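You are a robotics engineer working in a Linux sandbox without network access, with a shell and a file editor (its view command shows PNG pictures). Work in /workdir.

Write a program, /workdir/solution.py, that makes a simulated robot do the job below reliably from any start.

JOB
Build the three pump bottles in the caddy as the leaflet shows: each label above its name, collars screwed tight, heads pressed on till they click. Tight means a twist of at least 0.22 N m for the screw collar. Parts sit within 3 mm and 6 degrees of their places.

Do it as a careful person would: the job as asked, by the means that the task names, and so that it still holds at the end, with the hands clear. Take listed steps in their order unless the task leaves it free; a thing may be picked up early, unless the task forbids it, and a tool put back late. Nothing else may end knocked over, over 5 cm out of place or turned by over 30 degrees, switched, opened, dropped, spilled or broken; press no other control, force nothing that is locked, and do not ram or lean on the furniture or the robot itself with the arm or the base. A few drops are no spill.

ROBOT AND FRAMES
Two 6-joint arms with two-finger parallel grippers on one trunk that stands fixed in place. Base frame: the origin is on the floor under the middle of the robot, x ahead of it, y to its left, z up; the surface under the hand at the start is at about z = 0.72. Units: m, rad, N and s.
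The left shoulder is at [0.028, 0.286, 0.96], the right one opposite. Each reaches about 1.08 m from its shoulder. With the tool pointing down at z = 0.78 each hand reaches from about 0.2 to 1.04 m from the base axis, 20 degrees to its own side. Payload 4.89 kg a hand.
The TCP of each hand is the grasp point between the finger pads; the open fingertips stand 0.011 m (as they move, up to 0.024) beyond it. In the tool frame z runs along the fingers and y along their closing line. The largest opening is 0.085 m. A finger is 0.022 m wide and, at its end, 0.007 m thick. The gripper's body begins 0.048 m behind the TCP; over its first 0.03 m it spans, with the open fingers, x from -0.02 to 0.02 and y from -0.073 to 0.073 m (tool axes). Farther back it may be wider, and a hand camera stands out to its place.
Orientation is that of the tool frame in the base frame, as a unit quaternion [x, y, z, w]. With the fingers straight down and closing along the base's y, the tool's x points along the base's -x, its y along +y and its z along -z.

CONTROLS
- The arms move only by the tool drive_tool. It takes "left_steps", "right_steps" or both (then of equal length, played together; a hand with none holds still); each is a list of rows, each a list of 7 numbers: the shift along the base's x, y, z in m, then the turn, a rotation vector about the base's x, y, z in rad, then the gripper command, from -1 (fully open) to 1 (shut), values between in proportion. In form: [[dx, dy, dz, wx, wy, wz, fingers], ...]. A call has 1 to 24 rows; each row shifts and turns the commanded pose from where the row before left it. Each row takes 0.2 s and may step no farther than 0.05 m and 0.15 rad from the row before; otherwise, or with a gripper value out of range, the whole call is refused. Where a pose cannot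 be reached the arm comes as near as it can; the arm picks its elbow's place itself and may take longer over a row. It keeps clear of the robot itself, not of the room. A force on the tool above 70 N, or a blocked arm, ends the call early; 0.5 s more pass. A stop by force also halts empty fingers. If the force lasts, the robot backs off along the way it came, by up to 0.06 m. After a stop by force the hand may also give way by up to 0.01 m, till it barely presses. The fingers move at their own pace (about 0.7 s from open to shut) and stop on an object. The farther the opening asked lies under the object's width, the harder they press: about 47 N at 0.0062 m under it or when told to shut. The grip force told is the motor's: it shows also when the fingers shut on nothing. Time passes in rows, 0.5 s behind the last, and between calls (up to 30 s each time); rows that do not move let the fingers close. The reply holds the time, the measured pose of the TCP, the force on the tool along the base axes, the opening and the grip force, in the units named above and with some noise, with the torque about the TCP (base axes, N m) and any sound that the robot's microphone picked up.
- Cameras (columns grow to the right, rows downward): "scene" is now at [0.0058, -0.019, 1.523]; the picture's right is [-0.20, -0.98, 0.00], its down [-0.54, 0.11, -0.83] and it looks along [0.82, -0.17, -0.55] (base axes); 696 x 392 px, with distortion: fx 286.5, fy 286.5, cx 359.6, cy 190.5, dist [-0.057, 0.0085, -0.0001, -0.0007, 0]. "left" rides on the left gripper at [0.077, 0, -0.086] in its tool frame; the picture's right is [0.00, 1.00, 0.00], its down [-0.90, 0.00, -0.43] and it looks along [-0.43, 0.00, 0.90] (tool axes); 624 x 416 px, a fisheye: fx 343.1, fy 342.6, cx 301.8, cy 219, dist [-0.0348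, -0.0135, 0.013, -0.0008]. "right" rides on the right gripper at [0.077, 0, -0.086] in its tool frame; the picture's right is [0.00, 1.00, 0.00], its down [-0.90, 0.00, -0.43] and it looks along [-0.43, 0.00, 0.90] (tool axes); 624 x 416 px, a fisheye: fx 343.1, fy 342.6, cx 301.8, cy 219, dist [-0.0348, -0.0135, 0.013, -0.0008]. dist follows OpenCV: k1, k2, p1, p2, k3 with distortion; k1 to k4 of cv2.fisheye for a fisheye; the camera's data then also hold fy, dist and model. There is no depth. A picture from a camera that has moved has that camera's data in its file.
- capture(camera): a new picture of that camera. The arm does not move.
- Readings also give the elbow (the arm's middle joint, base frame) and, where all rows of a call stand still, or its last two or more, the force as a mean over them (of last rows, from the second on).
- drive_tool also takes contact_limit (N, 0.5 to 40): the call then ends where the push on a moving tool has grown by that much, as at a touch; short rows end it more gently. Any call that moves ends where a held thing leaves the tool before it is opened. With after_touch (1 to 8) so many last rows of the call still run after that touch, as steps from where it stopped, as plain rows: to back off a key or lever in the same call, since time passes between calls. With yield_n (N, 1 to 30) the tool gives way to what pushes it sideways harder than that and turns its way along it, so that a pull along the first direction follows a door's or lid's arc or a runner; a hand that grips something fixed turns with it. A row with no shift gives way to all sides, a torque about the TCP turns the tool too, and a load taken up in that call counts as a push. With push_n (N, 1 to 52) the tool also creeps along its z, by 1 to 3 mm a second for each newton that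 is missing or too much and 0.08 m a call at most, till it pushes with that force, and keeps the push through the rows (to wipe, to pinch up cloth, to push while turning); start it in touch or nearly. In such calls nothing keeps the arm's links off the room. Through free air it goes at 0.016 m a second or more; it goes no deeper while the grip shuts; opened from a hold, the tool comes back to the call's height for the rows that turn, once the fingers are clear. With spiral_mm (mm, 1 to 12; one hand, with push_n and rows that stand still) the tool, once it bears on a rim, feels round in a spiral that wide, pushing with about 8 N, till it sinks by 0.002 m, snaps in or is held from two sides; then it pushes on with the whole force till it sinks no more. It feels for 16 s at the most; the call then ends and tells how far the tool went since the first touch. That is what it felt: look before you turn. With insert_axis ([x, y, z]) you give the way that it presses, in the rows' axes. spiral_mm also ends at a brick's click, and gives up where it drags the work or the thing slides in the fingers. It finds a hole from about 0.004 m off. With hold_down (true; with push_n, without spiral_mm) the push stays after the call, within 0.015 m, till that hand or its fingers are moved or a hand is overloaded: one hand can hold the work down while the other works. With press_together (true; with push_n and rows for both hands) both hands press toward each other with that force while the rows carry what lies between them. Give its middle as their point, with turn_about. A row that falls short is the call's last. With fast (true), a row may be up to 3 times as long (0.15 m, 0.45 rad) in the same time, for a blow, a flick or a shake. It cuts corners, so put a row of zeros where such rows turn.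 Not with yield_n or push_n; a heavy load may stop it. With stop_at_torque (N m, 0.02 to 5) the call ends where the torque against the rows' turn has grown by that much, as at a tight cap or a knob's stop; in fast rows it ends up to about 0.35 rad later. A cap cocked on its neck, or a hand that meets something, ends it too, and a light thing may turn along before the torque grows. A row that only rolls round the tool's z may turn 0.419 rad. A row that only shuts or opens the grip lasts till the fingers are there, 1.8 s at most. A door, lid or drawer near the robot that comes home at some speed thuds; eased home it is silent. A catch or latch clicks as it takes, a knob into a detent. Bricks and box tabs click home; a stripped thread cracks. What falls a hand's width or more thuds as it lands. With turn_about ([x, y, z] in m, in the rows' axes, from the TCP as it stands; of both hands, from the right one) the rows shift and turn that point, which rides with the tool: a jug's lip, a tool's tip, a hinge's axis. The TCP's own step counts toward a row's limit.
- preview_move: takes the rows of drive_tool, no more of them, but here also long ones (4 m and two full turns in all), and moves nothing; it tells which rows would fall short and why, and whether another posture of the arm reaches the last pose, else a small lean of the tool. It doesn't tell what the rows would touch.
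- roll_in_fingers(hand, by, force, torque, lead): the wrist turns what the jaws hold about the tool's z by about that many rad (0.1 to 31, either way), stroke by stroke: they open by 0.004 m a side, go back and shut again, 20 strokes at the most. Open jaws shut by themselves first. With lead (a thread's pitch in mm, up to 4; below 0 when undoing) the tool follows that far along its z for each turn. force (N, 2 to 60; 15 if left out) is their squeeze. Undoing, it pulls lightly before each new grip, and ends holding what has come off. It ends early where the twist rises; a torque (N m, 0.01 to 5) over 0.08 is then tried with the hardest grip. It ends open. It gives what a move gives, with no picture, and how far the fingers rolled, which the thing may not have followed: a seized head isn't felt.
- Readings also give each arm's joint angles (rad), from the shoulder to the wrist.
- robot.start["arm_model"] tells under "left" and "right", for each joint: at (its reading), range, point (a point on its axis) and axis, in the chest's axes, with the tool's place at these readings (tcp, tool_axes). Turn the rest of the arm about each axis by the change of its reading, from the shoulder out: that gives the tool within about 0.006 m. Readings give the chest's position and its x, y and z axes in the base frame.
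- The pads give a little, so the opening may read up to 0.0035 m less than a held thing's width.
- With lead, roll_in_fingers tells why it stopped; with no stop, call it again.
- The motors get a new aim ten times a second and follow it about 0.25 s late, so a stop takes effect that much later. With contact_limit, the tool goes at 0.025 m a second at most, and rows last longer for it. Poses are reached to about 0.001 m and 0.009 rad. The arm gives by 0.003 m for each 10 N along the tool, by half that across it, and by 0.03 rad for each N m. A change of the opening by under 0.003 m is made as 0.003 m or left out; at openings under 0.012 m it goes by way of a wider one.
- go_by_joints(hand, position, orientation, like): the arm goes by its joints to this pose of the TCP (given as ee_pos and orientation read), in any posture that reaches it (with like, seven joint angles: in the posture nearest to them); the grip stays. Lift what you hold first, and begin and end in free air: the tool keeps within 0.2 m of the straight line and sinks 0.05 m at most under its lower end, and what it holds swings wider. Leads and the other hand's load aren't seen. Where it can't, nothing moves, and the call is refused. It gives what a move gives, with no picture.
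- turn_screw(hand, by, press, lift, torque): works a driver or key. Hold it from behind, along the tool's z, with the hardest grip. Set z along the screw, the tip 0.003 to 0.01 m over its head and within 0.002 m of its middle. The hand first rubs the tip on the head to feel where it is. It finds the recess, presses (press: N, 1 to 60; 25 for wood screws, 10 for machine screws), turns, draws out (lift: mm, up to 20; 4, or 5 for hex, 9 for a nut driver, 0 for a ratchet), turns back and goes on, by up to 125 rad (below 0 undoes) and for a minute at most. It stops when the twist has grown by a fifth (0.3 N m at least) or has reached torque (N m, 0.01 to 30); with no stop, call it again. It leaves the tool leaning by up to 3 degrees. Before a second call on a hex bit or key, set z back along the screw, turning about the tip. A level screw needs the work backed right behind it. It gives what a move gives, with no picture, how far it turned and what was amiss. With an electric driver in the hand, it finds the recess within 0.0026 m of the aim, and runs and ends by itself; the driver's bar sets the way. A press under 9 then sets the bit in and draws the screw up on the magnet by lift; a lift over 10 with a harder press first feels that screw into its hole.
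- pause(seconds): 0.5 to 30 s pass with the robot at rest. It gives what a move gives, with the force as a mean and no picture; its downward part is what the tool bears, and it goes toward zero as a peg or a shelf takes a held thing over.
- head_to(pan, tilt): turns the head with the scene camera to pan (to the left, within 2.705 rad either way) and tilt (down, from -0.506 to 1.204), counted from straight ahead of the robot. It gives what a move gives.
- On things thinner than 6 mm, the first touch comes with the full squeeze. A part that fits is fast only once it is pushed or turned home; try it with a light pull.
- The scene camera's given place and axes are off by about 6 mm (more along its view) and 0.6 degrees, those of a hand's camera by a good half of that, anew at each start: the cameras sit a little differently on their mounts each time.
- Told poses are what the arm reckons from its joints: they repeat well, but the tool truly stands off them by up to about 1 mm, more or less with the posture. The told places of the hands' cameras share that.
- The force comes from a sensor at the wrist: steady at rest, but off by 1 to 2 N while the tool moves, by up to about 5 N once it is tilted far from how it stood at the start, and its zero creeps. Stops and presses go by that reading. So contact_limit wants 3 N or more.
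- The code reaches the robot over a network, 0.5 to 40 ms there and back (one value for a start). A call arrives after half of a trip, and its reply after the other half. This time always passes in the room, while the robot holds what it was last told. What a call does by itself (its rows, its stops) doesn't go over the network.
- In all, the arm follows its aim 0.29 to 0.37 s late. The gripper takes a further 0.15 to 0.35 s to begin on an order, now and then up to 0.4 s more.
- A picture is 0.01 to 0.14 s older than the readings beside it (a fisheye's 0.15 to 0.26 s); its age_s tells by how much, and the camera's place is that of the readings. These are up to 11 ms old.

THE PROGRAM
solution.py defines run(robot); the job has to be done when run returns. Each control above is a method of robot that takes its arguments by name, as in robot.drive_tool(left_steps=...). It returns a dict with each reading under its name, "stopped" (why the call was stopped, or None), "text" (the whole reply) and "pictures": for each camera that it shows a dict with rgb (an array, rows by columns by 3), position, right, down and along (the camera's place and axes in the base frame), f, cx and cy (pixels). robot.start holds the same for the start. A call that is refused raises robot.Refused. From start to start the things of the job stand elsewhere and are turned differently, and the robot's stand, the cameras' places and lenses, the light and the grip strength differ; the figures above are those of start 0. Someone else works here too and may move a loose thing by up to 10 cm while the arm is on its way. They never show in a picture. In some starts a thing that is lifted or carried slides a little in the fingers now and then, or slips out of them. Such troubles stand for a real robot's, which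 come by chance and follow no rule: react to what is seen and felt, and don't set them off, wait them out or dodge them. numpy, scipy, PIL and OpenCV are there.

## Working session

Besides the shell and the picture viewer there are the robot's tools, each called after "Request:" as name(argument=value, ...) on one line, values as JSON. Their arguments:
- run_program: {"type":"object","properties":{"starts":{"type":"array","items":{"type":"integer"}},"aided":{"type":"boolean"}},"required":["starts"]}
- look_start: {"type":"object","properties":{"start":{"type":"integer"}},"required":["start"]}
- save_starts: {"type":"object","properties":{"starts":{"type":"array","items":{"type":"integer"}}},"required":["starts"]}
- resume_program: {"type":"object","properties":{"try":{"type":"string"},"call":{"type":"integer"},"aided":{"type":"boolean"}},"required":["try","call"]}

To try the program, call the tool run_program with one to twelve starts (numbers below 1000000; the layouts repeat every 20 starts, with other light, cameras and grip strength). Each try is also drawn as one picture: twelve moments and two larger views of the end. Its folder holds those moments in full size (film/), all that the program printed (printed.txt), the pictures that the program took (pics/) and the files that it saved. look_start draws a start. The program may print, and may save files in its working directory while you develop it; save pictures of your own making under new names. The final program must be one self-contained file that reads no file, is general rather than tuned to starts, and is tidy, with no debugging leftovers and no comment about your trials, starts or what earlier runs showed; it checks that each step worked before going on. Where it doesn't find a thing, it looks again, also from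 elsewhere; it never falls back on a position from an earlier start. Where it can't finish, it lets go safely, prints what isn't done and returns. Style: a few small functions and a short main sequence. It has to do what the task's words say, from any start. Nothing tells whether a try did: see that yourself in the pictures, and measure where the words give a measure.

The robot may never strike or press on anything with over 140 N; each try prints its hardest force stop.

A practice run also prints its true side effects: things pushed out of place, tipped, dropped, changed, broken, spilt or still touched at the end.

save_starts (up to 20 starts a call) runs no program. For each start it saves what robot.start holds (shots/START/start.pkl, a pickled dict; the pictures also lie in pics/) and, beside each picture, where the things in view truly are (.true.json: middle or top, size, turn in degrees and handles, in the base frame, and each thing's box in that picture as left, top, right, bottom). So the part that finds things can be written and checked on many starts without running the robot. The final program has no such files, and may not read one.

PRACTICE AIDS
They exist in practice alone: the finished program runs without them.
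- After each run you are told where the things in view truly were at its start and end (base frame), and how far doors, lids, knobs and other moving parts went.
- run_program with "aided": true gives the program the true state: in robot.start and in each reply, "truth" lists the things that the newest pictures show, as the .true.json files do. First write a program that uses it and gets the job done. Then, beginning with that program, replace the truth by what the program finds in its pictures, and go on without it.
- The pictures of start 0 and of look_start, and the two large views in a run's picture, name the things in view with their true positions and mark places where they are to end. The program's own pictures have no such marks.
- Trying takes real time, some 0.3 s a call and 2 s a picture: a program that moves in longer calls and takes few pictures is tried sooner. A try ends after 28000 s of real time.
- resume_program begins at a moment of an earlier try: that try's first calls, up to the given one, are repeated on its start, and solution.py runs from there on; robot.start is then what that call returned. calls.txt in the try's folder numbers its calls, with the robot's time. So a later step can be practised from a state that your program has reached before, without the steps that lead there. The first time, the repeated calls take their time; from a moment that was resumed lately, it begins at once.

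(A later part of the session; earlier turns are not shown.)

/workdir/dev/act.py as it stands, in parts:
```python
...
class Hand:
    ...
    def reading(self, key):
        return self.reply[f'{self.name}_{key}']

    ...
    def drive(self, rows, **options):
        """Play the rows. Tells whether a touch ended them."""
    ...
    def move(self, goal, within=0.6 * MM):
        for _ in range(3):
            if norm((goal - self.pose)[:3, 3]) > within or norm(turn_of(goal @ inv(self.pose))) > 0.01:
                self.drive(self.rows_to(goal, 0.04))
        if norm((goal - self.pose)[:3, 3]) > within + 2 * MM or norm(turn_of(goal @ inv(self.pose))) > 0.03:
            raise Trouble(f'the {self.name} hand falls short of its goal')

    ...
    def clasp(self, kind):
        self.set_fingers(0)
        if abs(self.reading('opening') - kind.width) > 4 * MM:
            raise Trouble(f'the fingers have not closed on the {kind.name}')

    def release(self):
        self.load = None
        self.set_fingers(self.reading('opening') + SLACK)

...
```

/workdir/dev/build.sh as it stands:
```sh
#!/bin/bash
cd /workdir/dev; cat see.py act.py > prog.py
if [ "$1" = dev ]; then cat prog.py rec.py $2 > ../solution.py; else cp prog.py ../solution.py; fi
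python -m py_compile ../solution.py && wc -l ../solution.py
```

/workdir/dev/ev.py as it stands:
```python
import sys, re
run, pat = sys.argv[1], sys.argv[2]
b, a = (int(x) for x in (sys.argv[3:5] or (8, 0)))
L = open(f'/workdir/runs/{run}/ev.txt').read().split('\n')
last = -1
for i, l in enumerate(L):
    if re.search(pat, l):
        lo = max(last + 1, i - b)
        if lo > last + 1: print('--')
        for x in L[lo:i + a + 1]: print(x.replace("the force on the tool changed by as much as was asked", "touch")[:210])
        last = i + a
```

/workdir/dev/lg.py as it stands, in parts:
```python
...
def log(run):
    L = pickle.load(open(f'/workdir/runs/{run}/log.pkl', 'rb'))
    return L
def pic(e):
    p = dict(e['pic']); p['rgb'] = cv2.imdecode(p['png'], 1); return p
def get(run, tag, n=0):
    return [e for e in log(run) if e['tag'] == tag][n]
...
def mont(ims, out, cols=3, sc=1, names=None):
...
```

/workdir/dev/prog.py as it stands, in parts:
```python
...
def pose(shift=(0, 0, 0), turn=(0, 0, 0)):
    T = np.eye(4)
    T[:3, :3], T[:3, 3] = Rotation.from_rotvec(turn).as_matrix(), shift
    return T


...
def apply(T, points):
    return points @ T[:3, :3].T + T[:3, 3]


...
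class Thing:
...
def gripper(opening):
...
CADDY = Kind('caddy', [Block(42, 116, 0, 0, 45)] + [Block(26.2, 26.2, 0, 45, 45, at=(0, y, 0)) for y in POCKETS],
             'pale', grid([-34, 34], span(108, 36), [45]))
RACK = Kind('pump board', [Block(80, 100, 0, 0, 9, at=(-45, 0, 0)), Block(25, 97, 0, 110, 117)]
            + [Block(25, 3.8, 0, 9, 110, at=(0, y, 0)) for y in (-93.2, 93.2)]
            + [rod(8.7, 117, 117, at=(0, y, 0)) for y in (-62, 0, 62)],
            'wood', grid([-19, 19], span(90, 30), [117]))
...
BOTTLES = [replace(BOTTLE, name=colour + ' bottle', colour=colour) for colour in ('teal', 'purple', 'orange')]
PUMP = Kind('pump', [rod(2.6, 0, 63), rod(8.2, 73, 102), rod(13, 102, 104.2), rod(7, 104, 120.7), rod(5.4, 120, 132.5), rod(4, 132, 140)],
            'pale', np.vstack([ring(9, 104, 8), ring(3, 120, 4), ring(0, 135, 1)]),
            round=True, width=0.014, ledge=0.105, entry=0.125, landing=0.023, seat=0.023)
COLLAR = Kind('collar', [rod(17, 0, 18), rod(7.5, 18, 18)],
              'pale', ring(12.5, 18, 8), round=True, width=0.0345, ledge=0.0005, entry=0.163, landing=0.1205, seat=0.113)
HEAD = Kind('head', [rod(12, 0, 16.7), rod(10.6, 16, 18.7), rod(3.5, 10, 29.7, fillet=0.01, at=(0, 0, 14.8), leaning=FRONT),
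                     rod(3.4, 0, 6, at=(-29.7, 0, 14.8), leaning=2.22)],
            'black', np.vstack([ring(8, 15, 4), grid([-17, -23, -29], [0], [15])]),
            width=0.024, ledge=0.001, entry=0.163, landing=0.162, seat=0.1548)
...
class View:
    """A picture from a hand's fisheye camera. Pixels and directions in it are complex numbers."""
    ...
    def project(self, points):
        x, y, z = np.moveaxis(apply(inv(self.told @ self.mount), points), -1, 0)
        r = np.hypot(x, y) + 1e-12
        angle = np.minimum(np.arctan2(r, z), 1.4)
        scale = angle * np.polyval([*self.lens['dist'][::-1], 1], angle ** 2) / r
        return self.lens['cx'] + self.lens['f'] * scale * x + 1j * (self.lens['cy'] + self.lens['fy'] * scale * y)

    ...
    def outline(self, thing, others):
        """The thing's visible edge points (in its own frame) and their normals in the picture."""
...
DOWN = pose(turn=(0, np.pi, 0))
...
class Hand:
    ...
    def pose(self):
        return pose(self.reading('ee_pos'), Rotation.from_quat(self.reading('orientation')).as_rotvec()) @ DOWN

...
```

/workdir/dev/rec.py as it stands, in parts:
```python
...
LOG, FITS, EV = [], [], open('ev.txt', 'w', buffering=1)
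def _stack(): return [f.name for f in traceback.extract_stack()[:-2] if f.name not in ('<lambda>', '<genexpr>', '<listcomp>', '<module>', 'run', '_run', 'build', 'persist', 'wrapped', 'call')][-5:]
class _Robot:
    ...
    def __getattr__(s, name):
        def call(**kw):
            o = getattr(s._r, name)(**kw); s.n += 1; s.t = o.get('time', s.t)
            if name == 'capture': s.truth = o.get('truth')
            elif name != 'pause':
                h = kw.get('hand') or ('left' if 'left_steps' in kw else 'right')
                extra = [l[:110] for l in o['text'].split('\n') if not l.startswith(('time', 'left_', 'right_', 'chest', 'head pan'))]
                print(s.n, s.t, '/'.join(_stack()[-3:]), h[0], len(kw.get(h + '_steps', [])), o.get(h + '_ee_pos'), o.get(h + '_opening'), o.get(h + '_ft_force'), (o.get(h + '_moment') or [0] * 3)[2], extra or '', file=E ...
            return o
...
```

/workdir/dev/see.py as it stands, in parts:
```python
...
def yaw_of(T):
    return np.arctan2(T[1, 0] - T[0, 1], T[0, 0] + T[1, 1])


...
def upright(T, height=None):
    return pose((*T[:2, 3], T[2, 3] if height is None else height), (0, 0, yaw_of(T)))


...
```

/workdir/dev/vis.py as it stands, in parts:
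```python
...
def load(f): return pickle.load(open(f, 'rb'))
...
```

View /workdir/runs/018_start16/film.png

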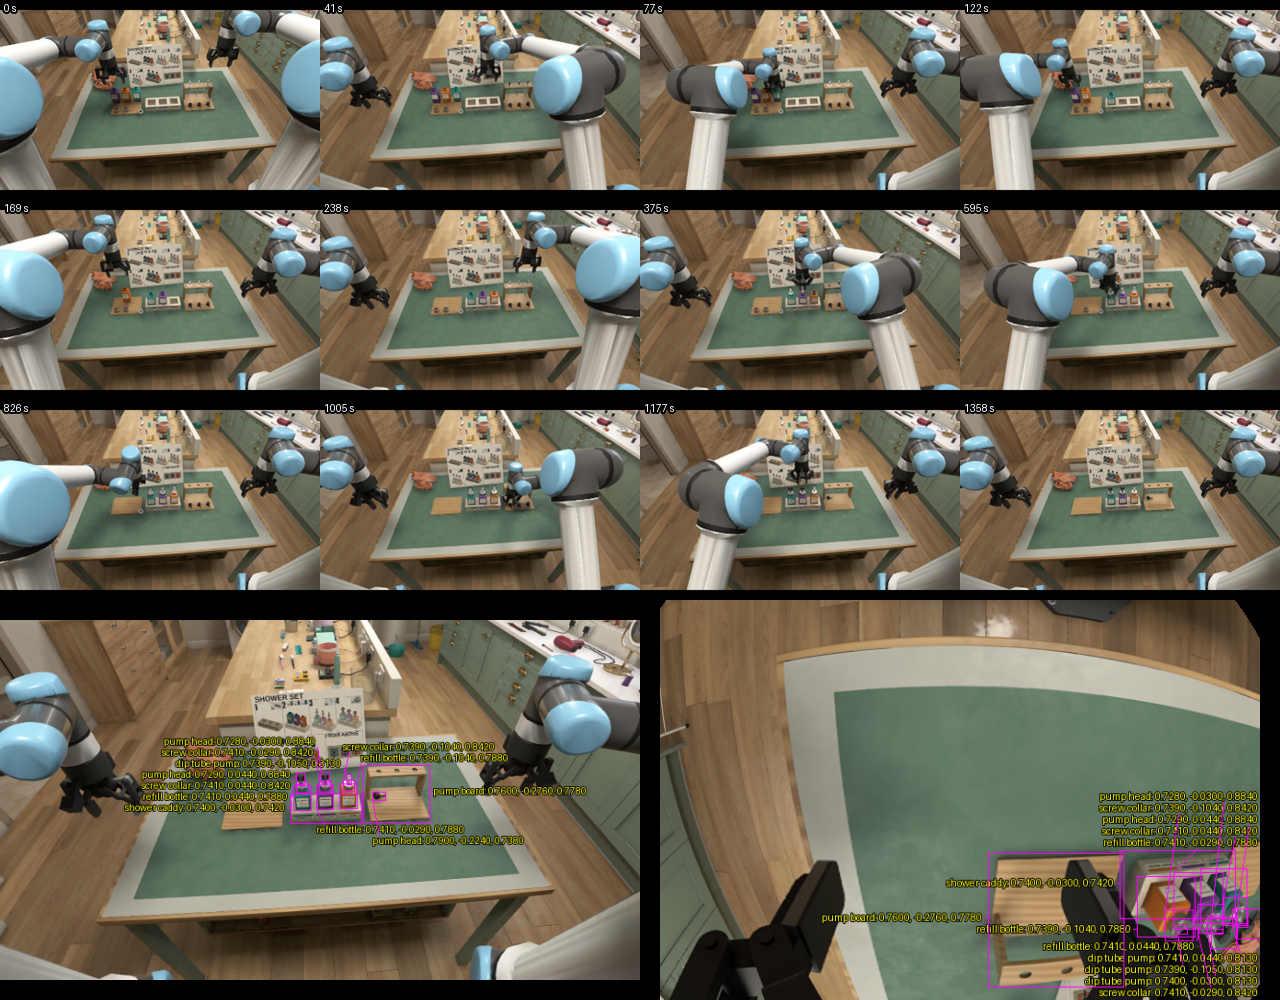

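```bash
cd /workdir; sed -i "s/'_run', 'build'/'_run', '_run_code', '_run_module_as_main', 'build'/; s/if not l.startswith(('time', 'left_', 'right_', 'chest', 'head pan'))/if not l.startswith(('time', 'left_', 'right_', 'chest', 'head pan', 'left joints', 'right joints'))/" dev/rec.py
sed -i 's/print(x.replace("the force/print(re.sub(r""""(left|right) joints allow[^"]*",? ?|_run_module_as_main.|_run_code.""", "", x).replace("the force/' dev/ev.py
cat > dev/dv.py <<'E'
import sys; sys.path.insert(0, '/workdir/dev')
from lg import *
from prog import *
import time
np.set_printoptions(precision=2, suppress=True, linewidth=170)
def tool(e):
    h = e['hand']; return pose(e['last'][h + '_ee_pos'], Rotation.from_quat(e['last'][h + '_orientation']).as_rotvec()) @ DOWN
def view(run, i):
    e = log(run)[i]; return View(pic(e), Thing(gripper(e['last'][e['hand'] + '_opening']), tool(e)), e['mount'])
@functools.lru_cache(50)
def fits(run): return pickle.load(open(f'/workdir/runs/{run}/fits.pkl', 'rb'))
KINDS = {k.name: k for k in (CADDY, RACK, PUMP, COLLAR, HEAD, *BOTTLES)}
NAMES = {'bottle':'refill bottle','pump':'dip tube pump','collar':'screw collar','head':'pump head','caddy':'shower caddy'}
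HEIGHT = {'bottle': .113, 'pump': .14, 'collar': .018, 'head': .019, 'caddy': .045}
def truths(e, name):
    out = []
    for t in e['truth'] or []:
        if t.get('name') == NAMES[name] and 'size' in t:
            T = pose([*t['centre'][:2], (t['foot_top_z'][0] + t['foot_top_z'][1] + 2 * t['centre'][2]) / 4 - HEIGHT[name] / 2], [0, 0, np.radians(t['yaw'] + 90)])
            if name == 'head': T = T @ pose([0.012, 0, 0])
            out.append((T, t))
    return out
def overlay(v, things, others=(), sc=3, size=None, centre=None):
    im = cv2.resize(v.lens['rgb'], None, fx=sc, fy=sc, interpolation=cv2.INTER_CUBIC); allp = []
    for t in things:
        P, n = v.outline(t, [o for o in others if o is not t]); px = (v.project(apply(t.pose, P)) + 0.5 + 0.5j) * sc; allp += list(px)
        for q in px: cv2.circle(im, (int(q.real), int(q.imag)), 1 if sc > 1 else 0, (255, 0, 0), -1)
    if size:
        c = centre * sc if centre is not None else np.mean(allp) if allp else 0j
        im = cv2.getRectSubPix(im, (size, size), (float(c.real), float(c.imag)))
    return im[::-1, ::-1]
if __name__ == '__main__':   # dv.py scale cols run:pic[:kindfilter] ...
    ims, names = [], []
    for a in sys.argv[3:]:
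        run, i, *k = a.split(':'); i = int(i); v = view(run, i)
        ts = [Thing(KINDS[f['kind']], f['pose']) for f in fits(run)[0] if f['pic'] == i and k and k[0] in f['kind']]
        ims.append(overlay(v, ts[-3:], sc=2, size=400) if k and ts else v.lens['rgb'][::-1, ::-1]); names.append(a[4:])
    mont(ims, '/workdir/pics/m.png', int(sys.argv[2]), float(sys.argv[1]), names)
E
python dev/ev.py 018_start16 "held thing left" 6 62 | cut -c1-170; python dev/ev.py 018_start0 "PIC (9[1-3]|10[6-9]|110) " 0 4 | grep -E "fit|PIC"
```

```text
--
579 1003.7 pick/feel/drive r 12 [0.72, -0.2138, 0.7552] 0.0348 [-1.1, -0.8, -0.2] 0.04 []
581 PIC 102 bring/pick
      fit 102 track relocate head [ 720.8 -213.4  730.4] yaw 0.2 tilt 0.1 q 0.64  0.3s
      fit 102 relocate pick head [ 720.7 -213.4  730.4] yaw 0.2 tilt 0.0 q 0.64  0.4s
582 1006.0 pick/move/drive r 1 [0.7211, -0.2132, 0.7553] 0.0348 [-0.8, -0.7, -0.7] 0.03 []
583 1007.3 clasp/set_fingers/drive r 1 [0.7211, -0.2132, 0.7553] 0.024 [-0.9, -0.9, -0.6] 0.04 []
584 1009.3 travel/rise/drive r 8 [0.7207, -0.2133, 0.912] 0.0 [-1.0, -0.2, -0.5] 0.03 ['stopped in row 8 (right hand): the held thing left the tool; the commanded pose is
TROUBLE ('stopped in row 8 (right hand): the held thing left the tool; the commanded pose is now the measured one',) bring/put/travel/rise/drive
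585 1010.6 release/set_fingers/drive r 1 [0.7207, -0.2133, 0.9122] 0.0108 [-0.9, 0.0, -0.7] 0.02 []
586 1011.5 let_go/rise/drive r 1 [0.7206, -0.2133, 0.9338] 0.0108 [-0.5, 0.3, -0.8] 0.01 []
587 1011.5 inspect/look_at/reaches l 1 None None None 0 ['every row is in reach']
588 1014.0 park/move/drive r 9 [0.4998, -0.4398, 1.0203] 0.0108 [-0.9, -0.6, -0.6] 0.03 []
589 1017.1 travel/move/drive l 12 [0.7046, 0.0457, 0.9987] 0.0851 [-0.4, 1.2, 0.4] -0.11 []
591 PIC 103 bring/inspect/look_at
      fit 103 track locate caddy [739.2 -30.3 719.9] yaw -0.8 tilt 0.0 q 0.70  1.0s
      fit 103 track locate teal bottle [740.5  44.8 732. ] yaw -1.1 tilt 0.0 q 0.76  0.2s
      fit 103 track inspect head [740.5  43.6 880.4] yaw -6.6 tilt 0.1 q 0.18  0.8s
592 1018.1 survey/look_at/reaches r 1 None None None 0 ['every row is in reach']
593 1023.3 park/move/drive l 12 [0.4986, 0.4394, 1.0204] 0.0851 [0.0, 0.1, 0.4] -0.05 []
594 1025.7 travel/move/drive r 8 [0.7301, -0.231, 1.0139] 0.0851 [-1.1, -0.7, -0.1] 0.03 []
596 PIC 104 bring/find/survey/look_at
      fit 104 search survey pump board [ 806.1 -275.9  720.4] yaw 0.1 tilt 0.3 q 0.82  3.5s
      fit 104 search survey head [ 721.2 -276.7  726.6] yaw -0.8 tilt 0.1 q 0.67  1.3s
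      fit 104 search survey head [ 721.1 -339.9  725.9] yaw -14.0 tilt 0.2 q 0.53  1.3s
597 1026.7 find/look_at/reaches r 1 None None None 0 ['every row is in reach']
598 1032.9 travel/move/drive r 3 [0.6789, -0.2766, 0.937] 0.0851 [-1.1, 0.0, -0.3] 0.02 []
600 PIC 105 bring/find/look_at
      fit 105 track relocate head [ 722.1 -276.   727. ] yaw 0.0 tilt 0.6 q 0.64  0.4s
      fit 105 relocate find head [ 722.  -275.9  727.1] yaw 0.0 tilt 0.0 q 0.63  0.4s
601 1033.9 bring/plan/reaches r 5 None None None 0 ['every row is in reach']
602 1036.2 travel/move/drive r 2 [0.722, -0.2762, 0.9339] 0.0348 [-0.9, -0.3, -0.4] 0.03 []
603 1041.7 descend/feel/drive r 24 [0.7225, -0.2765, 0.819] 0.0348 [-0.4, 0.3, -0.8] 0.04 []
604 1042.6 descend/feel/drive r 1 [0.7225, -0.2763, 0.8137] 0.0348 [-1.2, -0.2, -0.6] 0.04 []
606 PIC 106 bring/pick
      fit 106 track relocate head [ 721.1 -275.7  729.2] yaw 0.3 tilt 0.6 q 0.70  0.3s
      fit 106 relocate pick head [ 720.9 -275.7  729.4] yaw 0.3 tilt 0.0 q 0.69  0.4s
607 1044.9 pick/move/drive r 1 [0.7203, -0.2751, 0.8157] 0.0348 [-0.6, -0.8, 0.2] 0.02 []
608 1045.8 pick/move/drive r 1 [0.7213, -0.2762, 0.8148] 0.0348 [-0.6, 0.4, 0.0] 0.03 []
609 1046.7 pick/move/drive r 1 [0.7204, -0.2755, 0.8158] 0.0348 [-1.0, -0.4, -0.1] 0.03 []
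610 1050.0 pick/feel/drive r 13 [0.721, -0.276, 0.7557] 0.0348 [-0.4, 0.4, -0.4] 0.04 []
612 PIC 107 bring/pick
      fit 107 track relocate head [ 720.9 -275.5  730.5] yaw 0.0 tilt 0.3 q 0.68  0.3s
      fit 107 relocate pick head [ 720.8 -275.5  730.6] yaw 0.1 tilt 0.0 q 0.67  0.4s
613 1052.8 clasp/set_fingers/drive r 1 [0.721, -0.276, 0.7557] 0.024 [-0.3, 0.1, -0.1] 0.04 []
614 1055.2 travel/rise/drive r 8 [0.7207, -0.2758, 0.9356] 0.024 [-1.2, -0.3, -0.8] 0.02 []
615 1057.6 travel/move/drive r 9 [0.74, 0.0453, 0.934] 0.024 [-0.5, -0.5, -1.5] 0.02 []
617 PIC 108 bring/put/aim
      fit 108 track see_load head [740.1  45.3 909.3] yaw -0.6 tilt 0.5 q 0.63  0.3s
      fit 108 track locate caddy [740.  -30.1 720.2] yaw -0.5 tilt 0.0 q 0.64  0.9s
      fit 108 track locate teal bottle [741.   45.1 732.1] yaw -0.2 tilt 0.0 q 0.64  0.2s
618 1061.0 descend/move/drive r 1 [0.7417, 0.0445, 0.934] 0.024 [-0.4, -0.7, -1.2] 0.03 []
619 1062.4 descend/feel/drive r 4 [0.7409, 0.0449, 0.9181] 0.024 [-1.0, -0.2, -0.6] 0.05 []
621 PIC 109 bring/put/aim
      fit 109 track see_load head [740.7  45.2 892.9] yaw -0.2 tilt 0.1 q 0.63  0.3s
      fit 109 track locate caddy [739.9 -30.2 720.2] yaw -0.5 tilt 0.0 q 0.65  0.9s
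      fit 109 track locate teal bottle [740.7  45.1 732. ] yaw -0.2 tilt 0.0 q 0.66  0.2s
622 1067.0 put/feel/drive r 9 [0.741, 0.0448, 0.9089] 0.024 [-1.3, -0.3, -0.8] 0.05 ['stopped in row 8 (right hand): touch; the commanded pose now l']
624 PIC 110 bring/put/aim
      fit 110 track see_load head [740.7  45.5 883.6] yaw -0.0 tilt 0.1 q 0.67  0.3s
      fit 110 track locate caddy [739.9 -29.8 720.2] yaw -0.6 tilt 0.0 q 0.65  0.9s
      fit 110 track locate teal bottle [740.9  45.4 732. ] yaw -0.6 tilt 0.0 q 0.64  0.2s
625 1074.3 bring/feel/drive r 23 [0.7418, 0.045, 0.9013] 0.024 [-0.6, -0.9, 0.9] 0.03 ['heard: snap', 'stopped in row 22 (right hand): touch; the commanded pose now ']
626 1075.6 release/set_fingers/drive r 1 [0.741, 0.0452, 0.9006] 0.0348 [-0.8, -0.7, -0.5] 0.03 []
627 1075.6 inspect/look_at/reaches l 1 None None None 0 ['left hand would fall short: row 1 (row 1: the arm would meet the other arm; short by 0.057 m and 0.052 rad; no']
628 1075.6 inspect/look_at/reaches l 1 None None None 0 ['left hand would fall short: row 1 (row 1: the arm would meet the other arm; short by 0.018 m and 0.035 rad; no']
629 1075.6 inspect/look_at/reaches l 1 None None None 0 ['every row is in reach']
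630 1076.8 park/rise/drive r 2 [0.7414, 0.0451, 0.9343] 0.0348 [-0.4, -0.9, -0.7] 0.03 []
631 1080.2 park/move/drive r 14 [0.4998, -0.4396, 1.0193] 0.0348 [-0.3, -0.2, -0.4] 0.03 []
632 1083.2 travel/move/drive l 11 [0.6627, 0.0459, 0.9757] 0.0851 [0.0, 0.8, 1.2] -0.12 []
634 PIC 111 bring/inspect/look_at
486 PIC 91 bring/inspect/look_at
      fit 91 track locate caddy [739.7 -30.6 719.9] yaw -0.1 tilt 0.0 q 0.66  0.5s
      fit 91 track locate orange bottle [ 740.  -104.5  731.9] yaw -0.3 tilt 0.0 q 0.76  0.1s
      fit 91 track inspect pump [ 740.5 -104.6  743.6] yaw -0.5 tilt 0.3 q 0.49  0.1s
491 PIC 92 bring/find/survey/look_at
      fit 92 search survey collar [711.9 117.2 723.9] yaw -0.0 tilt 23.2 q 0.83  0.9s
      fit 92 search survey collar [710.5 277.5 726.7] yaw -0.0 tilt 0.3 q 0.76  0.9s
      fit 92 search survey collar [718.1 215.7 725.1] yaw 0.0 tilt 24.3 q 0.69  0.9s
495 PIC 93 bring/find/look_at
      fit 93 track relocate collar [718.7 121.9 722.1] yaw 2.6 tilt 25.8 q 0.62  0.1s
      fit 93 relocate find collar [718.7 121.9 722.1] yaw 2.6 tilt 25.8 q 0.62  0.1s
576 PIC 106 tighten/inspect/look_at
      fit 106 track locate caddy [734.  -30.3 720. ] yaw -1.4 tilt 0.0 q 0.46  0.6s
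      fit 106 track locate teal bottle [740.4  43.6 732. ] yaw -3.5 tilt 0.0 q 0.67  0.1s
      fit 106 track inspect collar [740.3  43.8 833.5] yaw -3.5 tilt 0.3 q 0.75  0.0s
580 PIC 107 bring/find/survey/look_at
      fit 107 search survey collar [717.7 278.7 726.1] yaw 0.1 tilt 24.0 q 0.67  0.8s
      fit 107 search survey collar [710.8 222.8 726.6] yaw -0.1 tilt 24.0 q 0.52  0.8s
584 PIC 108 bring/find/look_at
      fit 108 track relocate collar [721.1 278.  724.2] yaw 0.9 tilt 24.6 q 0.63  0.1s
      fit 108 relocate find collar [721.1 278.  724.2] yaw 0.9 tilt 24.6 q 0.63  0.1s
590 PIC 109 bring/pick
      fit 109 track relocate collar [722.  278.3 725.2] yaw 0.6 tilt 22.7 q 0.38  0.1s
      fit 109 relocate pick collar [722.  278.3 725.2] yaw 0.6 tilt 22.7 q 0.38  0.1s
594 PIC 110 bring/pick
      fit 110 track relocate collar [718.4 279.8 724.4] yaw 1.0 tilt 19.8 q 0.34  0.1s
      fit 110 relocate pick collar [718.4 279.8 724.4] yaw 1.0 tilt 19.8 q 0.34  0.1s
```

```bash
cd /workdir; python dev/dv.py 0.8 3 018_start0:51 018_start0:51:head 018_start0:41:pump 018_start0:93:collar 018_start0:94:collar 018_start0:108:collar 018_start0:109:collar 018_start0:110:collar 018_start0:111:collar
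python - <<'E'
import sys; sys.path.insert(0,'dev')
from dv import *
last=None
for i,e in enumerate(log('018_start0')):
    t=truths(e,'caddy')
    if t:
        c=(t[0][1]['centre'],t[0][1]['yaw'])
        if c!=last: print(i,e['call'],e['tag'][-40:],c)
        last=c
E
```

```text
0 5 n/_run_code/get_ready/find_caddy/look_at ([0.74, -0.03, 0.742], -90.0)
106 576 s_main/_run_code/tighten/inspect/look_at ([0.736, -0.03, 0.742], -93.0)
```

View /workdir/pics/m.png

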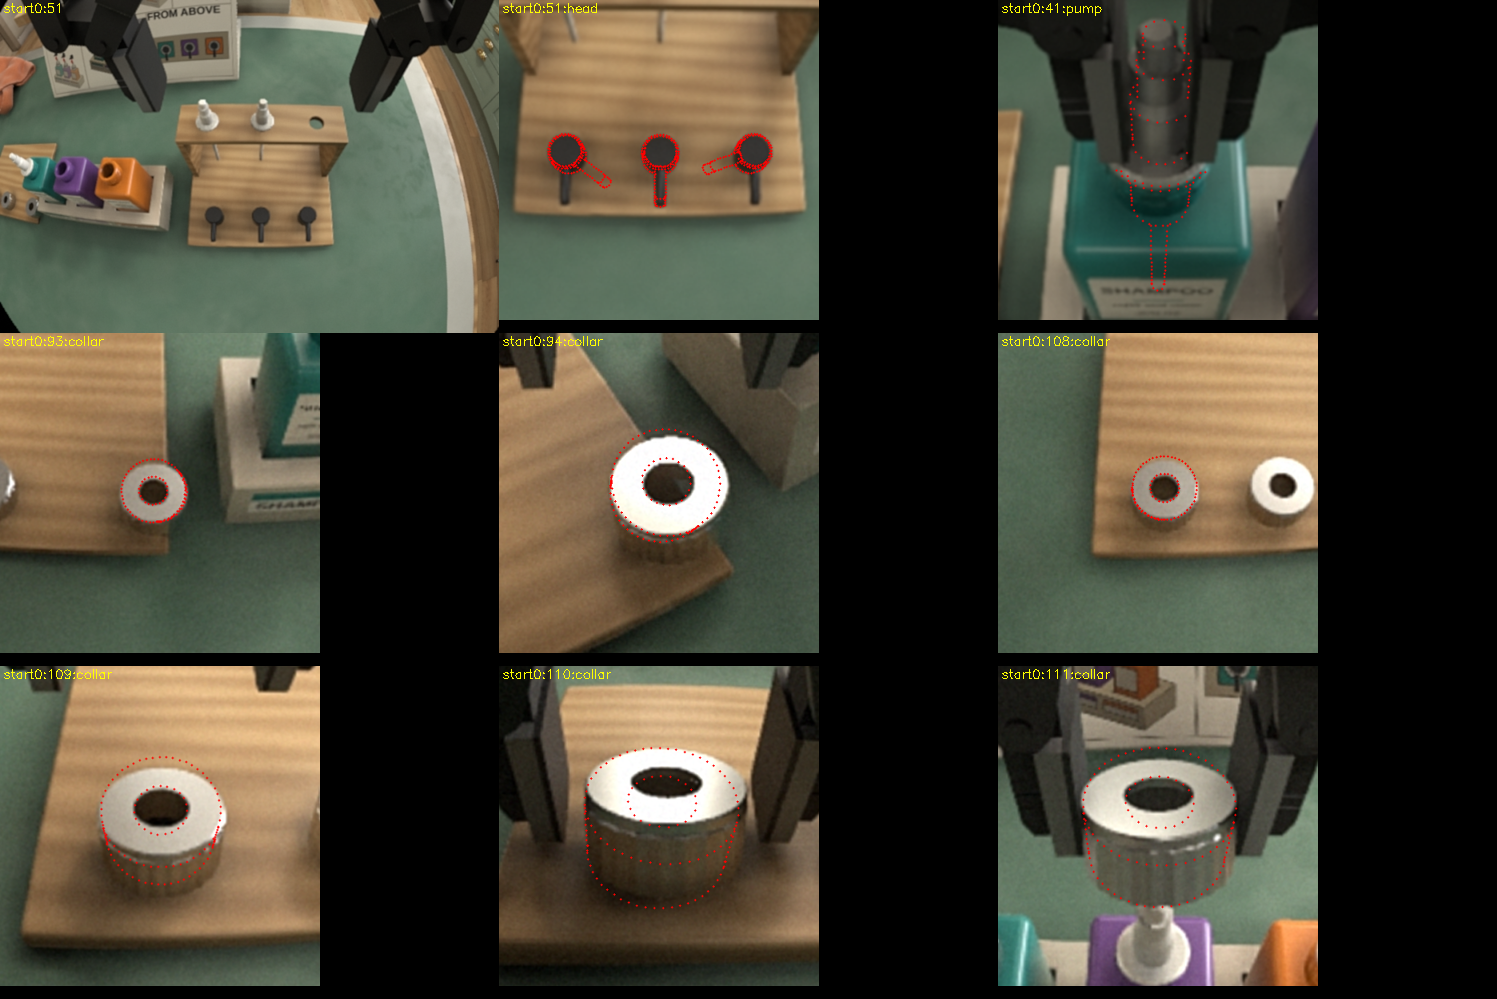

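```bash
cd /workdir; python dev/ev.py 018_start0 "STEP .* tighten \[0\]" 0 48 | cut -c1-200 | grep -v "reaches"; python dev/ev.py 018_start0 "tighten/call|persist/tighten|^[0-9]+ [0-9.]+ [a-z_/]*tighten [lr]" 0 0 | cut -c1-250; python dev/ev.py 018_start16 "twist/drive" 0 0 | awk '{print $1,$2,$(NF-1)}' | tr '\n' ';'
```

```text
--
STEP 547 tighten [0]
549 795.5 travel/move/drive l 3 [0.7404, 0.0432, 0.935] 0.046 [0.2, 0.1, -0.5] 0.0 []
551 PIC 105 tighten/stand_over
      fit 105 track locate caddy [739.9 -30.7 720. ] yaw 0.2 tilt 0.0 q 0.63  0.6s
      fit 105 track locate teal bottle [740.4  43.1 732. ] yaw 0.1 tilt 0.0 q 0.67  0.1s
552 800.8 descend/feel/drive l 14 [0.7407, 0.0427, 0.8656] 0.046 [0.2, -0.3, 0.1] 0.02 []
553 876.3 tighten l 0 [0.7409, 0.0442, 0.8615] 0.0499 [0.3, -0.6, -0.1] 0.0 ['fingers rolled: 15.952', 'strokes: 8', 'stopped: the twist at the wrist rose to the torque asked for']
554 877.6 tighten/move/drive l 3 [0.7405, 0.043, 0.8592] 0.0451 [0.0, -0.7, 0.2] 0.01 []
555 879.8 clasp/set_fingers/drive l 1 [0.7404, 0.043, 0.8593] 0.0348 [0.4, -0.7, 0.1] 0.01 []
556 880.6 tighten/twist/drive l 1 [0.7404, 0.043, 0.8592] 0.0348 [0.6, -1.2, 0.0] 0.01 []
557 881.5 tighten/twist/drive l 1 [0.7405, 0.043, 0.8592] 0.0348 [0.5, -1.0, -0.3] 0.02 []
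558 882.4 tighten/twist/drive l 1 [0.7405, 0.043, 0.8592] 0.0348 [0.6, -1.0, -0.1] 0.01 []
559 883.3 tighten/twist/drive l 1 [0.7405, 0.043, 0.8592] 0.0348 [0.6, -0.7, -0.2] 0.01 []
560 884.2 tighten/twist/drive l 1 [0.7406, 0.043, 0.8594] 0.0348 [0.4, -0.2, 0.0] 0.01 []
561 885.1 tighten/twist/drive l 1 [0.7406, 0.0429, 0.8593] 0.0348 [0.5, -0.1, -0.1] 0.02 []
562 886.0 tighten/twist/drive l 1 [0.7406, 0.0429, 0.8593] 0.0348 [0.4, -0.1, 0.0] 0.02 []
563 886.9 tighten/twist/drive l 1 [0.7406, 0.0429, 0.8593] 0.0348 [0.3, -0.3, -0.1] 0.02 []
564 887.8 tighten/twist/drive l 1 [0.7405, 0.0429, 0.8593] 0.0348 [0.0, -0.2, -0.2] 0.02 []
565 888.7 tighten/twist/drive l 1 [0.7405, 0.0429, 0.8593] 0.0348 [-0.2, 0.0, -0.3] 0.02 []
566 889.6 tighten/twist/drive l 1 [0.7405, 0.043, 0.8593] 0.0348 [-0.1, 0.0, -0.1] 0.03 []
567 890.5 tighten/twist/drive l 1 [0.7405, 0.0431, 0.8593] 0.0348 [-0.1, -0.1, -0.2] 0.14 []
568 891.3 tighten/twist/drive l 1 [0.7405, 0.0432, 0.8593] 0.0348 [0.1, 0.0, -0.2] 0.19 []
569 892.2 tighten/twist/drive l 1 [0.7404, 0.0433, 0.8593] 0.0348 [0.3, 0.1, -0.1] 0.45 []
570 893.3 tighten/twist/drive l 2 [0.7403, 0.0431, 0.8593] 0.0348 [-0.1, -0.5, -0.4] 0.0 []
571 894.8 release/set_fingers/drive l 1 [0.7403, 0.043, 0.8593] 0.0455 [-0.1, -0.7, -0.1] 0.01 []
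573 896.1 look_at/rise/drive l 3 [0.7399, 0.0431, 0.9341] 0.0455 [0.5, -0.6, -0.5] -0.01 []
574 897.7 travel/move/drive l 4 [0.7136, 0.0432, 0.9523] 0.0851 [-0.5, 0.4, -0.8] -0.01 []
576 PIC 106 tighten/inspect/look_at
      fit 106 track locate caddy [734.  -30.3 720. ] yaw -1.4 tilt 0.0 q 0.46  0.6s
      fit 106 track locate teal bottle [740.4  43.6 732. ] yaw -3.5 tilt 0.0 q 0.67  0.1s
      fit 106 track inspect collar [740.3  43.8 833.5] yaw -3.5 tilt 0.3 q 0.75  0.0s
STEP 576 bring [1, 'collar']
578 901.3 travel/move/drive l 5 [0.7131, 0.2093, 1.0146] 0.0851 [0.7, -0.8, -0.6] 0.0 []
580 PIC 107 bring/find/survey/look_at
      fit 107 search survey collar [717.7 278.7 726.1] yaw 0.1 tilt 24.0 q 0.67  0.8s
      fit 107 search survey collar [710.8 222.8 726.6] yaw -0.1 tilt 24.0 q 0.52  0.8s
582 908.7 travel/move/drive l 3 [0.6777, 0.2788, 0.9359] 0.0851 [-0.2, 0.4, -0.7] 0.01 []
584 PIC 108 bring/find/look_at
      fit 108 track relocate collar [721.1 278.  724.2] yaw 0.9 tilt 24.6 q 0.63  0.1s
      fit 108 relocate find collar [721.1 278.  724.2] yaw 0.9 tilt 24.6 q 0.63  0.1s
586 911.1 travel/move/drive l 2 [0.7104, 0.277, 0.937] 0.0451 [-1.1, 0.8, -1.4] -0.02 []
587 916.6 descend/feel/drive l 24 [0.7106, 0.2773, 0.8165] 0.0451 [-0.4, 0.8, -0.9] -0.02 []
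588 917.7 descend/feel/drive l 2 [0.7106, 0.2771, 0.8067] 0.0451 [-0.6, 0.8, -0.8] -0.01 []
590 PIC 109 bring/pick
--
553 876.3 tighten l 0 [0.7409, 0.0442, 0.8615] 0.0499 [0.3, -0.6, -0.1] 0.0 ['fingers rolled: 15.952', 'strokes: 8', 'stopped: the twist at the wrist rose to the torque asked for']
--
661 1102.6 tighten l 0 [0.7364, -0.0303, 0.8596] 0.0519 [0.3, -0.2, -0.3] 0.0 ['fingers rolled: 15.952', 'strokes: 8', 'stopped: the twist at the wrist rose to the torque asked for']
--
772 1332.2 tighten r 0 [0.7325, -0.1037, 0.8583] 0.0519 [-0.5, -0.1, -0.3] 0.02 ['fingers rolled: 15.708', 'strokes: 8', 'stopped: the twist at the wrist rose to the torque asked for']
--  --;378 598.9 -0.03;379 599.8 -0.03;380 600.6 -0.03;381 601.5 -0.03;382 602.4 -0.02;383 603.3 0.0;384 604.2 0.13;385 605.1 0.22;386 605.9 0.42;387 607.0 -0.02;--  --;468 790.6 0.03;469 791.4 0.03;470 792.3 0.03;471 793.2 0.02;472 794.1 0.03;473 795.0 0.02;474 795.9 0.03;475 796.7 0.12;476 797.6 0.11;477 798.5 0.23;478 799.4 0.46;479 800.5 0.02;--  --;541 958.8 0.04;542 959.7 0.02;543 960.6 0.03;544 961.5 0.02;545 962.4 0.02;546 963.2 0.03;547 964.1 0.04;548 965.0 0.05;549 965.9 0.06;550 966.8 0.06;551 967.6 0.13;552 968.5 0.27;553 969.4 0.28;554 970.3 0.5;555 971.4 0.04;
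```

```bash
cd /workdir; cat > dev/x1.py <<'E'

def run(robot):
    robot = _Robot(robot); h = Hand(robot, 'left'); h.fingers = 0.046; base = upright(h.pose); out = open('out.txt', 'w', buffering=1)
    def st(tag):
        t = robot.capture(camera='scene')['truth']; t = robot.capture(camera='left')['truth']
        g = lambda n: min([x for x in t if x.get('name') == n and 'size' in x], key=lambda x: norm(np.array(x['centre']) - [.74, .044, .83]))
        print(tag, [l for l in h.reply['text'].split('\n') if l.startswith(('fingers', 'stro', 'stop', 'heard'))], 'caddy', g('shower caddy')['centre'], g('shower caddy')['yaw'], 'bottle', g('refill bottle')['yaw'], 'collar', g('screw collar')['yaw'], g('screw collar')['foot_top_z'], file=out)
    for force, torque, by in ((8, 0.08, 22), (5, 0.05, 5), (8, 0.25, 5)):
        h.reply = robot.roll_in_fingers(hand='left', by=by, force=force, torque=torque, lead=3); st(f'roll {force} {torque}')
        h.move(upright(base, 0.859)); h.clasp(COLLAR); z = h.reading('moment')[2]; M = []
        for i in range(70):
            h.drive([[0, 0, 0, 0, 0, -0.004 if M and M[-1][1] > 0.06 else -0.008]]); M.append((round(yaw_of(h.pose), 3), round(h.reading('moment')[2] - z, 2)))
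            if M[-1][1] > 0.28: break
        print([(float(a), float(b)) for a, b in M], file=out); st('twisted')
        M = []
        for i in range(16):
            h.drive([[0, 0, 0, 0, 0, 0.012]]); M.append((round(yaw_of(h.pose), 3), round(h.reading('moment')[2] - z, 2)))
        print([(float(a), float(b)) for a, b in M], file=out); st('back')
        h.drive([[0, 0, 0, 0, 0, 0.1]] * 15); h.release(); h.move(upright(base, 0.86)); st('undone')
E
dev/build.sh dev x1.py
```

```text
946 ../solution.py
```

Request:
resume_program(try="018_start0", call=552, aided=true)

```text
start 0: the program ran to its end; ended at 1029 s after 131 calls; force stops 0; side effects: none; picture: runs/019_start0/film.png
truly, at the start (base frame, m): shower caddy middle [0.74, -0.03, 0.742], turned -90.0 degrees; refill bottle middle [0.805, 0.143, 0.785], turned -90.0 degrees; dip tube pump middle [0.805, -0.214, 0.805], turned -90.0 degrees; refill bottle middle [0.805, 0.289, 0.785], turned -90.0 degrees; dip tube pump middle [0.805, -0.276, 0.805], turned -90.0 degrees; refill bottle middle [0.805, 0.216, 0.785], turned -90.0 degrees; dip tube pump middle [0.805, -0.338, 0.805], turned -90.0 degrees; screw collar middle [0.71, 0.278, 0.738], turned -90.0 degrees; pump head middle [0.708, -0.214, 0.739], turned -90.0 degrees; screw collar middle [0.71, 0.216, 0.738], turned -90.0 degrees; pump head middle [0.708, -0.276, 0.739], turned -90.0 degrees; screw collar middle [0.706, 0.124, 0.738], turned -14.0 degrees; pump head middle [0.708, -0.338, 0.739], turned -90.0 degrees; pump board middle [0.76, -0.276, 0.778], turned -90.0 degrees; bottle board middle [0.76, 0.216, 0.724], turned -90.0 degrees
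truly, at the end (base frame, m): shower caddy middle [0.74, -0.03, 0.742], turned -91.0 degrees; refill bottle middle [0.741, 0.044, 0.788], turned -88.0 degrees; dip tube pump middle [0.74, -0.104, 0.813], turned -90.0 degrees; refill bottle middle [0.741, -0.03, 0.788], turned -91.0 degrees; dip tube pump middle [0.74, -0.031, 0.813], turned -88.0 degrees; refill bottle middle [0.74, -0.104, 0.788], turned -91.0 degrees; dip tube pump middle [0.741, 0.044, 0.813], turned -86.0 degrees; screw collar middle [0.71, 0.278, 0.738], turned -90.0 degrees; pump head middle [0.709, -0.215, 0.739], turned -90.0 degrees; screw collar middle [0.71, 0.216, 0.738], turned -90.0 degrees; pump head middle [0.709, -0.277, 0.739], turned -90.0 degrees; screw collar middle [0.741, 0.044, 0.842], turned -103.0 degrees; pump head middle [0.708, -0.339, 0.739], turned -90.0 degrees; bottle board middle [0.76, 0.216, 0.724], turned -90.0 degrees; shower set leaflet middle [1.06, -0.025, 0.853], turned -89.0 degrees; pump board middle [0.761, -0.277, 0.778], turned -90.0 degrees
```

```bash
cd /workdir; cat runs/019*/out.txt
```

```text
roll 8 0.08 ['fingers rolled: 15.551', 'strokes: 8', 'stopped: the twist at the wrist rose to the torque asked for'] caddy [0.74, -0.03, 0.742] -90.0 bottle -90.0 collar -177.0 [0.833, 0.851]
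[(-0.008, 0.0), (-0.018, 0.0), (-0.026, 0.01), (-0.034, 0.03), (-0.042, 0.04), (-0.05, 0.06), (-0.054, 0.16), (-0.054, 0.15), (-0.056, 0.22), (-0.058, 0.21), (-0.062, 0.39)]
twisted [] caddy [0.74, -0.03, 0.742] -90.0 bottle -93.0 collar -180.0 [0.833, 0.851]
[(-0.058, 0.19), (-0.05, 0.0), (-0.04, 0.0), (-0.026, 0.0), (-0.012, 0.0), (-0.004, 0.0), (0.01, -0.02), (0.02, -0.02), (0.032, -0.16), (0.038, -0.35), (0.044, -0.4), (0.058, -0.48), (0.07, -0.44), (0.086, -0.44), (0.09, -0.41), (0.106, -0.38)]
back [] caddy [0.74, -0.03, 0.742] -90.0 bottle -87.0 collar -170.0 [0.833, 0.851]
undone [] caddy [0.74, -0.03, 0.742] -90.0 bottle -88.0 collar -84.0 [0.834, 0.852]
roll 5 0.05 ['fingers rolled: 1.431', 'strokes: 3', 'stopped: the twist at the wrist rose to the torque asked for'] caddy [0.74, -0.03, 0.742] -90.0 bottle -89.0 collar -167.0 [0.833, 0.851]
[(-0.008, 0.0), (-0.018, 0.0), (-0.018, 0.0), (-0.026, 0.0), (-0.034, 0.02), (-0.044, 0.03), (-0.054, 0.05), (-0.062, 0.07), (-0.062, 0.05), (-0.07, 0.17), (-0.07, 0.14), (-0.074, 0.18), (-0.076, 0.25), (-0.086, 0.3)]
twisted [] caddy [0.74, -0.03, 0.742] -90.0 bottle -93.0 collar -172.0 [0.833, 0.851]
[(-0.078, 0.03), (-0.07, 0.01), (-0.058, 0.0), (-0.048, -0.02), (-0.03, -0.01), (-0.022, -0.02), (-0.012, -0.1), (0.004, -0.07), (0.008, -0.15), (0.02, -0.23), (0.032, -0.2), (0.044, -0.21), (0.058, -0.15), (0.072, -0.14), (0.086, -0.12), (0.094, -0.12)]
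back [] caddy [0.74, -0.03, 0.742] -90.0 bottle -87.0 collar -161.0 [0.833, 0.851]
undone [] caddy [0.74, -0.03, 0.742] -90.0 bottle -87.0 collar -75.0 [0.834, 0.852]
roll 8 0.25 ['fingers rolled: 1.798', 'strokes: 3', 'stopped: the twist at the wrist rose to the torque asked for'] caddy [0.74, -0.03, 0.742] -91.0 bottle -90.0 collar 180.0 [0.833, 0.851]
[(-0.008, 0.01), (-0.01, 0.0), (-0.024, 0.0), (-0.034, 0.01), (-0.034, 0.01), (-0.048, 0.01), (-0.054, 0.04), (-0.058, 0.19), (-0.058, 0.17), (-0.06, 0.25), (-0.062, 0.48)]
twisted [] caddy [0.74, -0.03, 0.742] -91.0 bottle -94.0 collar 176.0 [0.833, 0.851]
[(-0.06, 0.1), (-0.05, 0.01), (-0.042, -0.01), (-0.024, -0.02), (-0.016, -0.01), (-0.008, -0.01), (0.01, 0.0), (0.02, -0.02), (0.032, -0.04), (0.036, -0.19), (0.042, -0.42), (0.056, -0.46), (0.068, -0.46), (0.082, -0.47), (0.088, -0.5), (0.1, -0.44)]
back [] caddy [0.74, -0.03, 0.742] -91.0 bottle -88.0 collar -176.0 [0.833, 0.851]
undone [] caddy [0.74, -0.03, 0.742] -91.0 bottle -88.0 collar -103.0 [0.833, 0.851]
```

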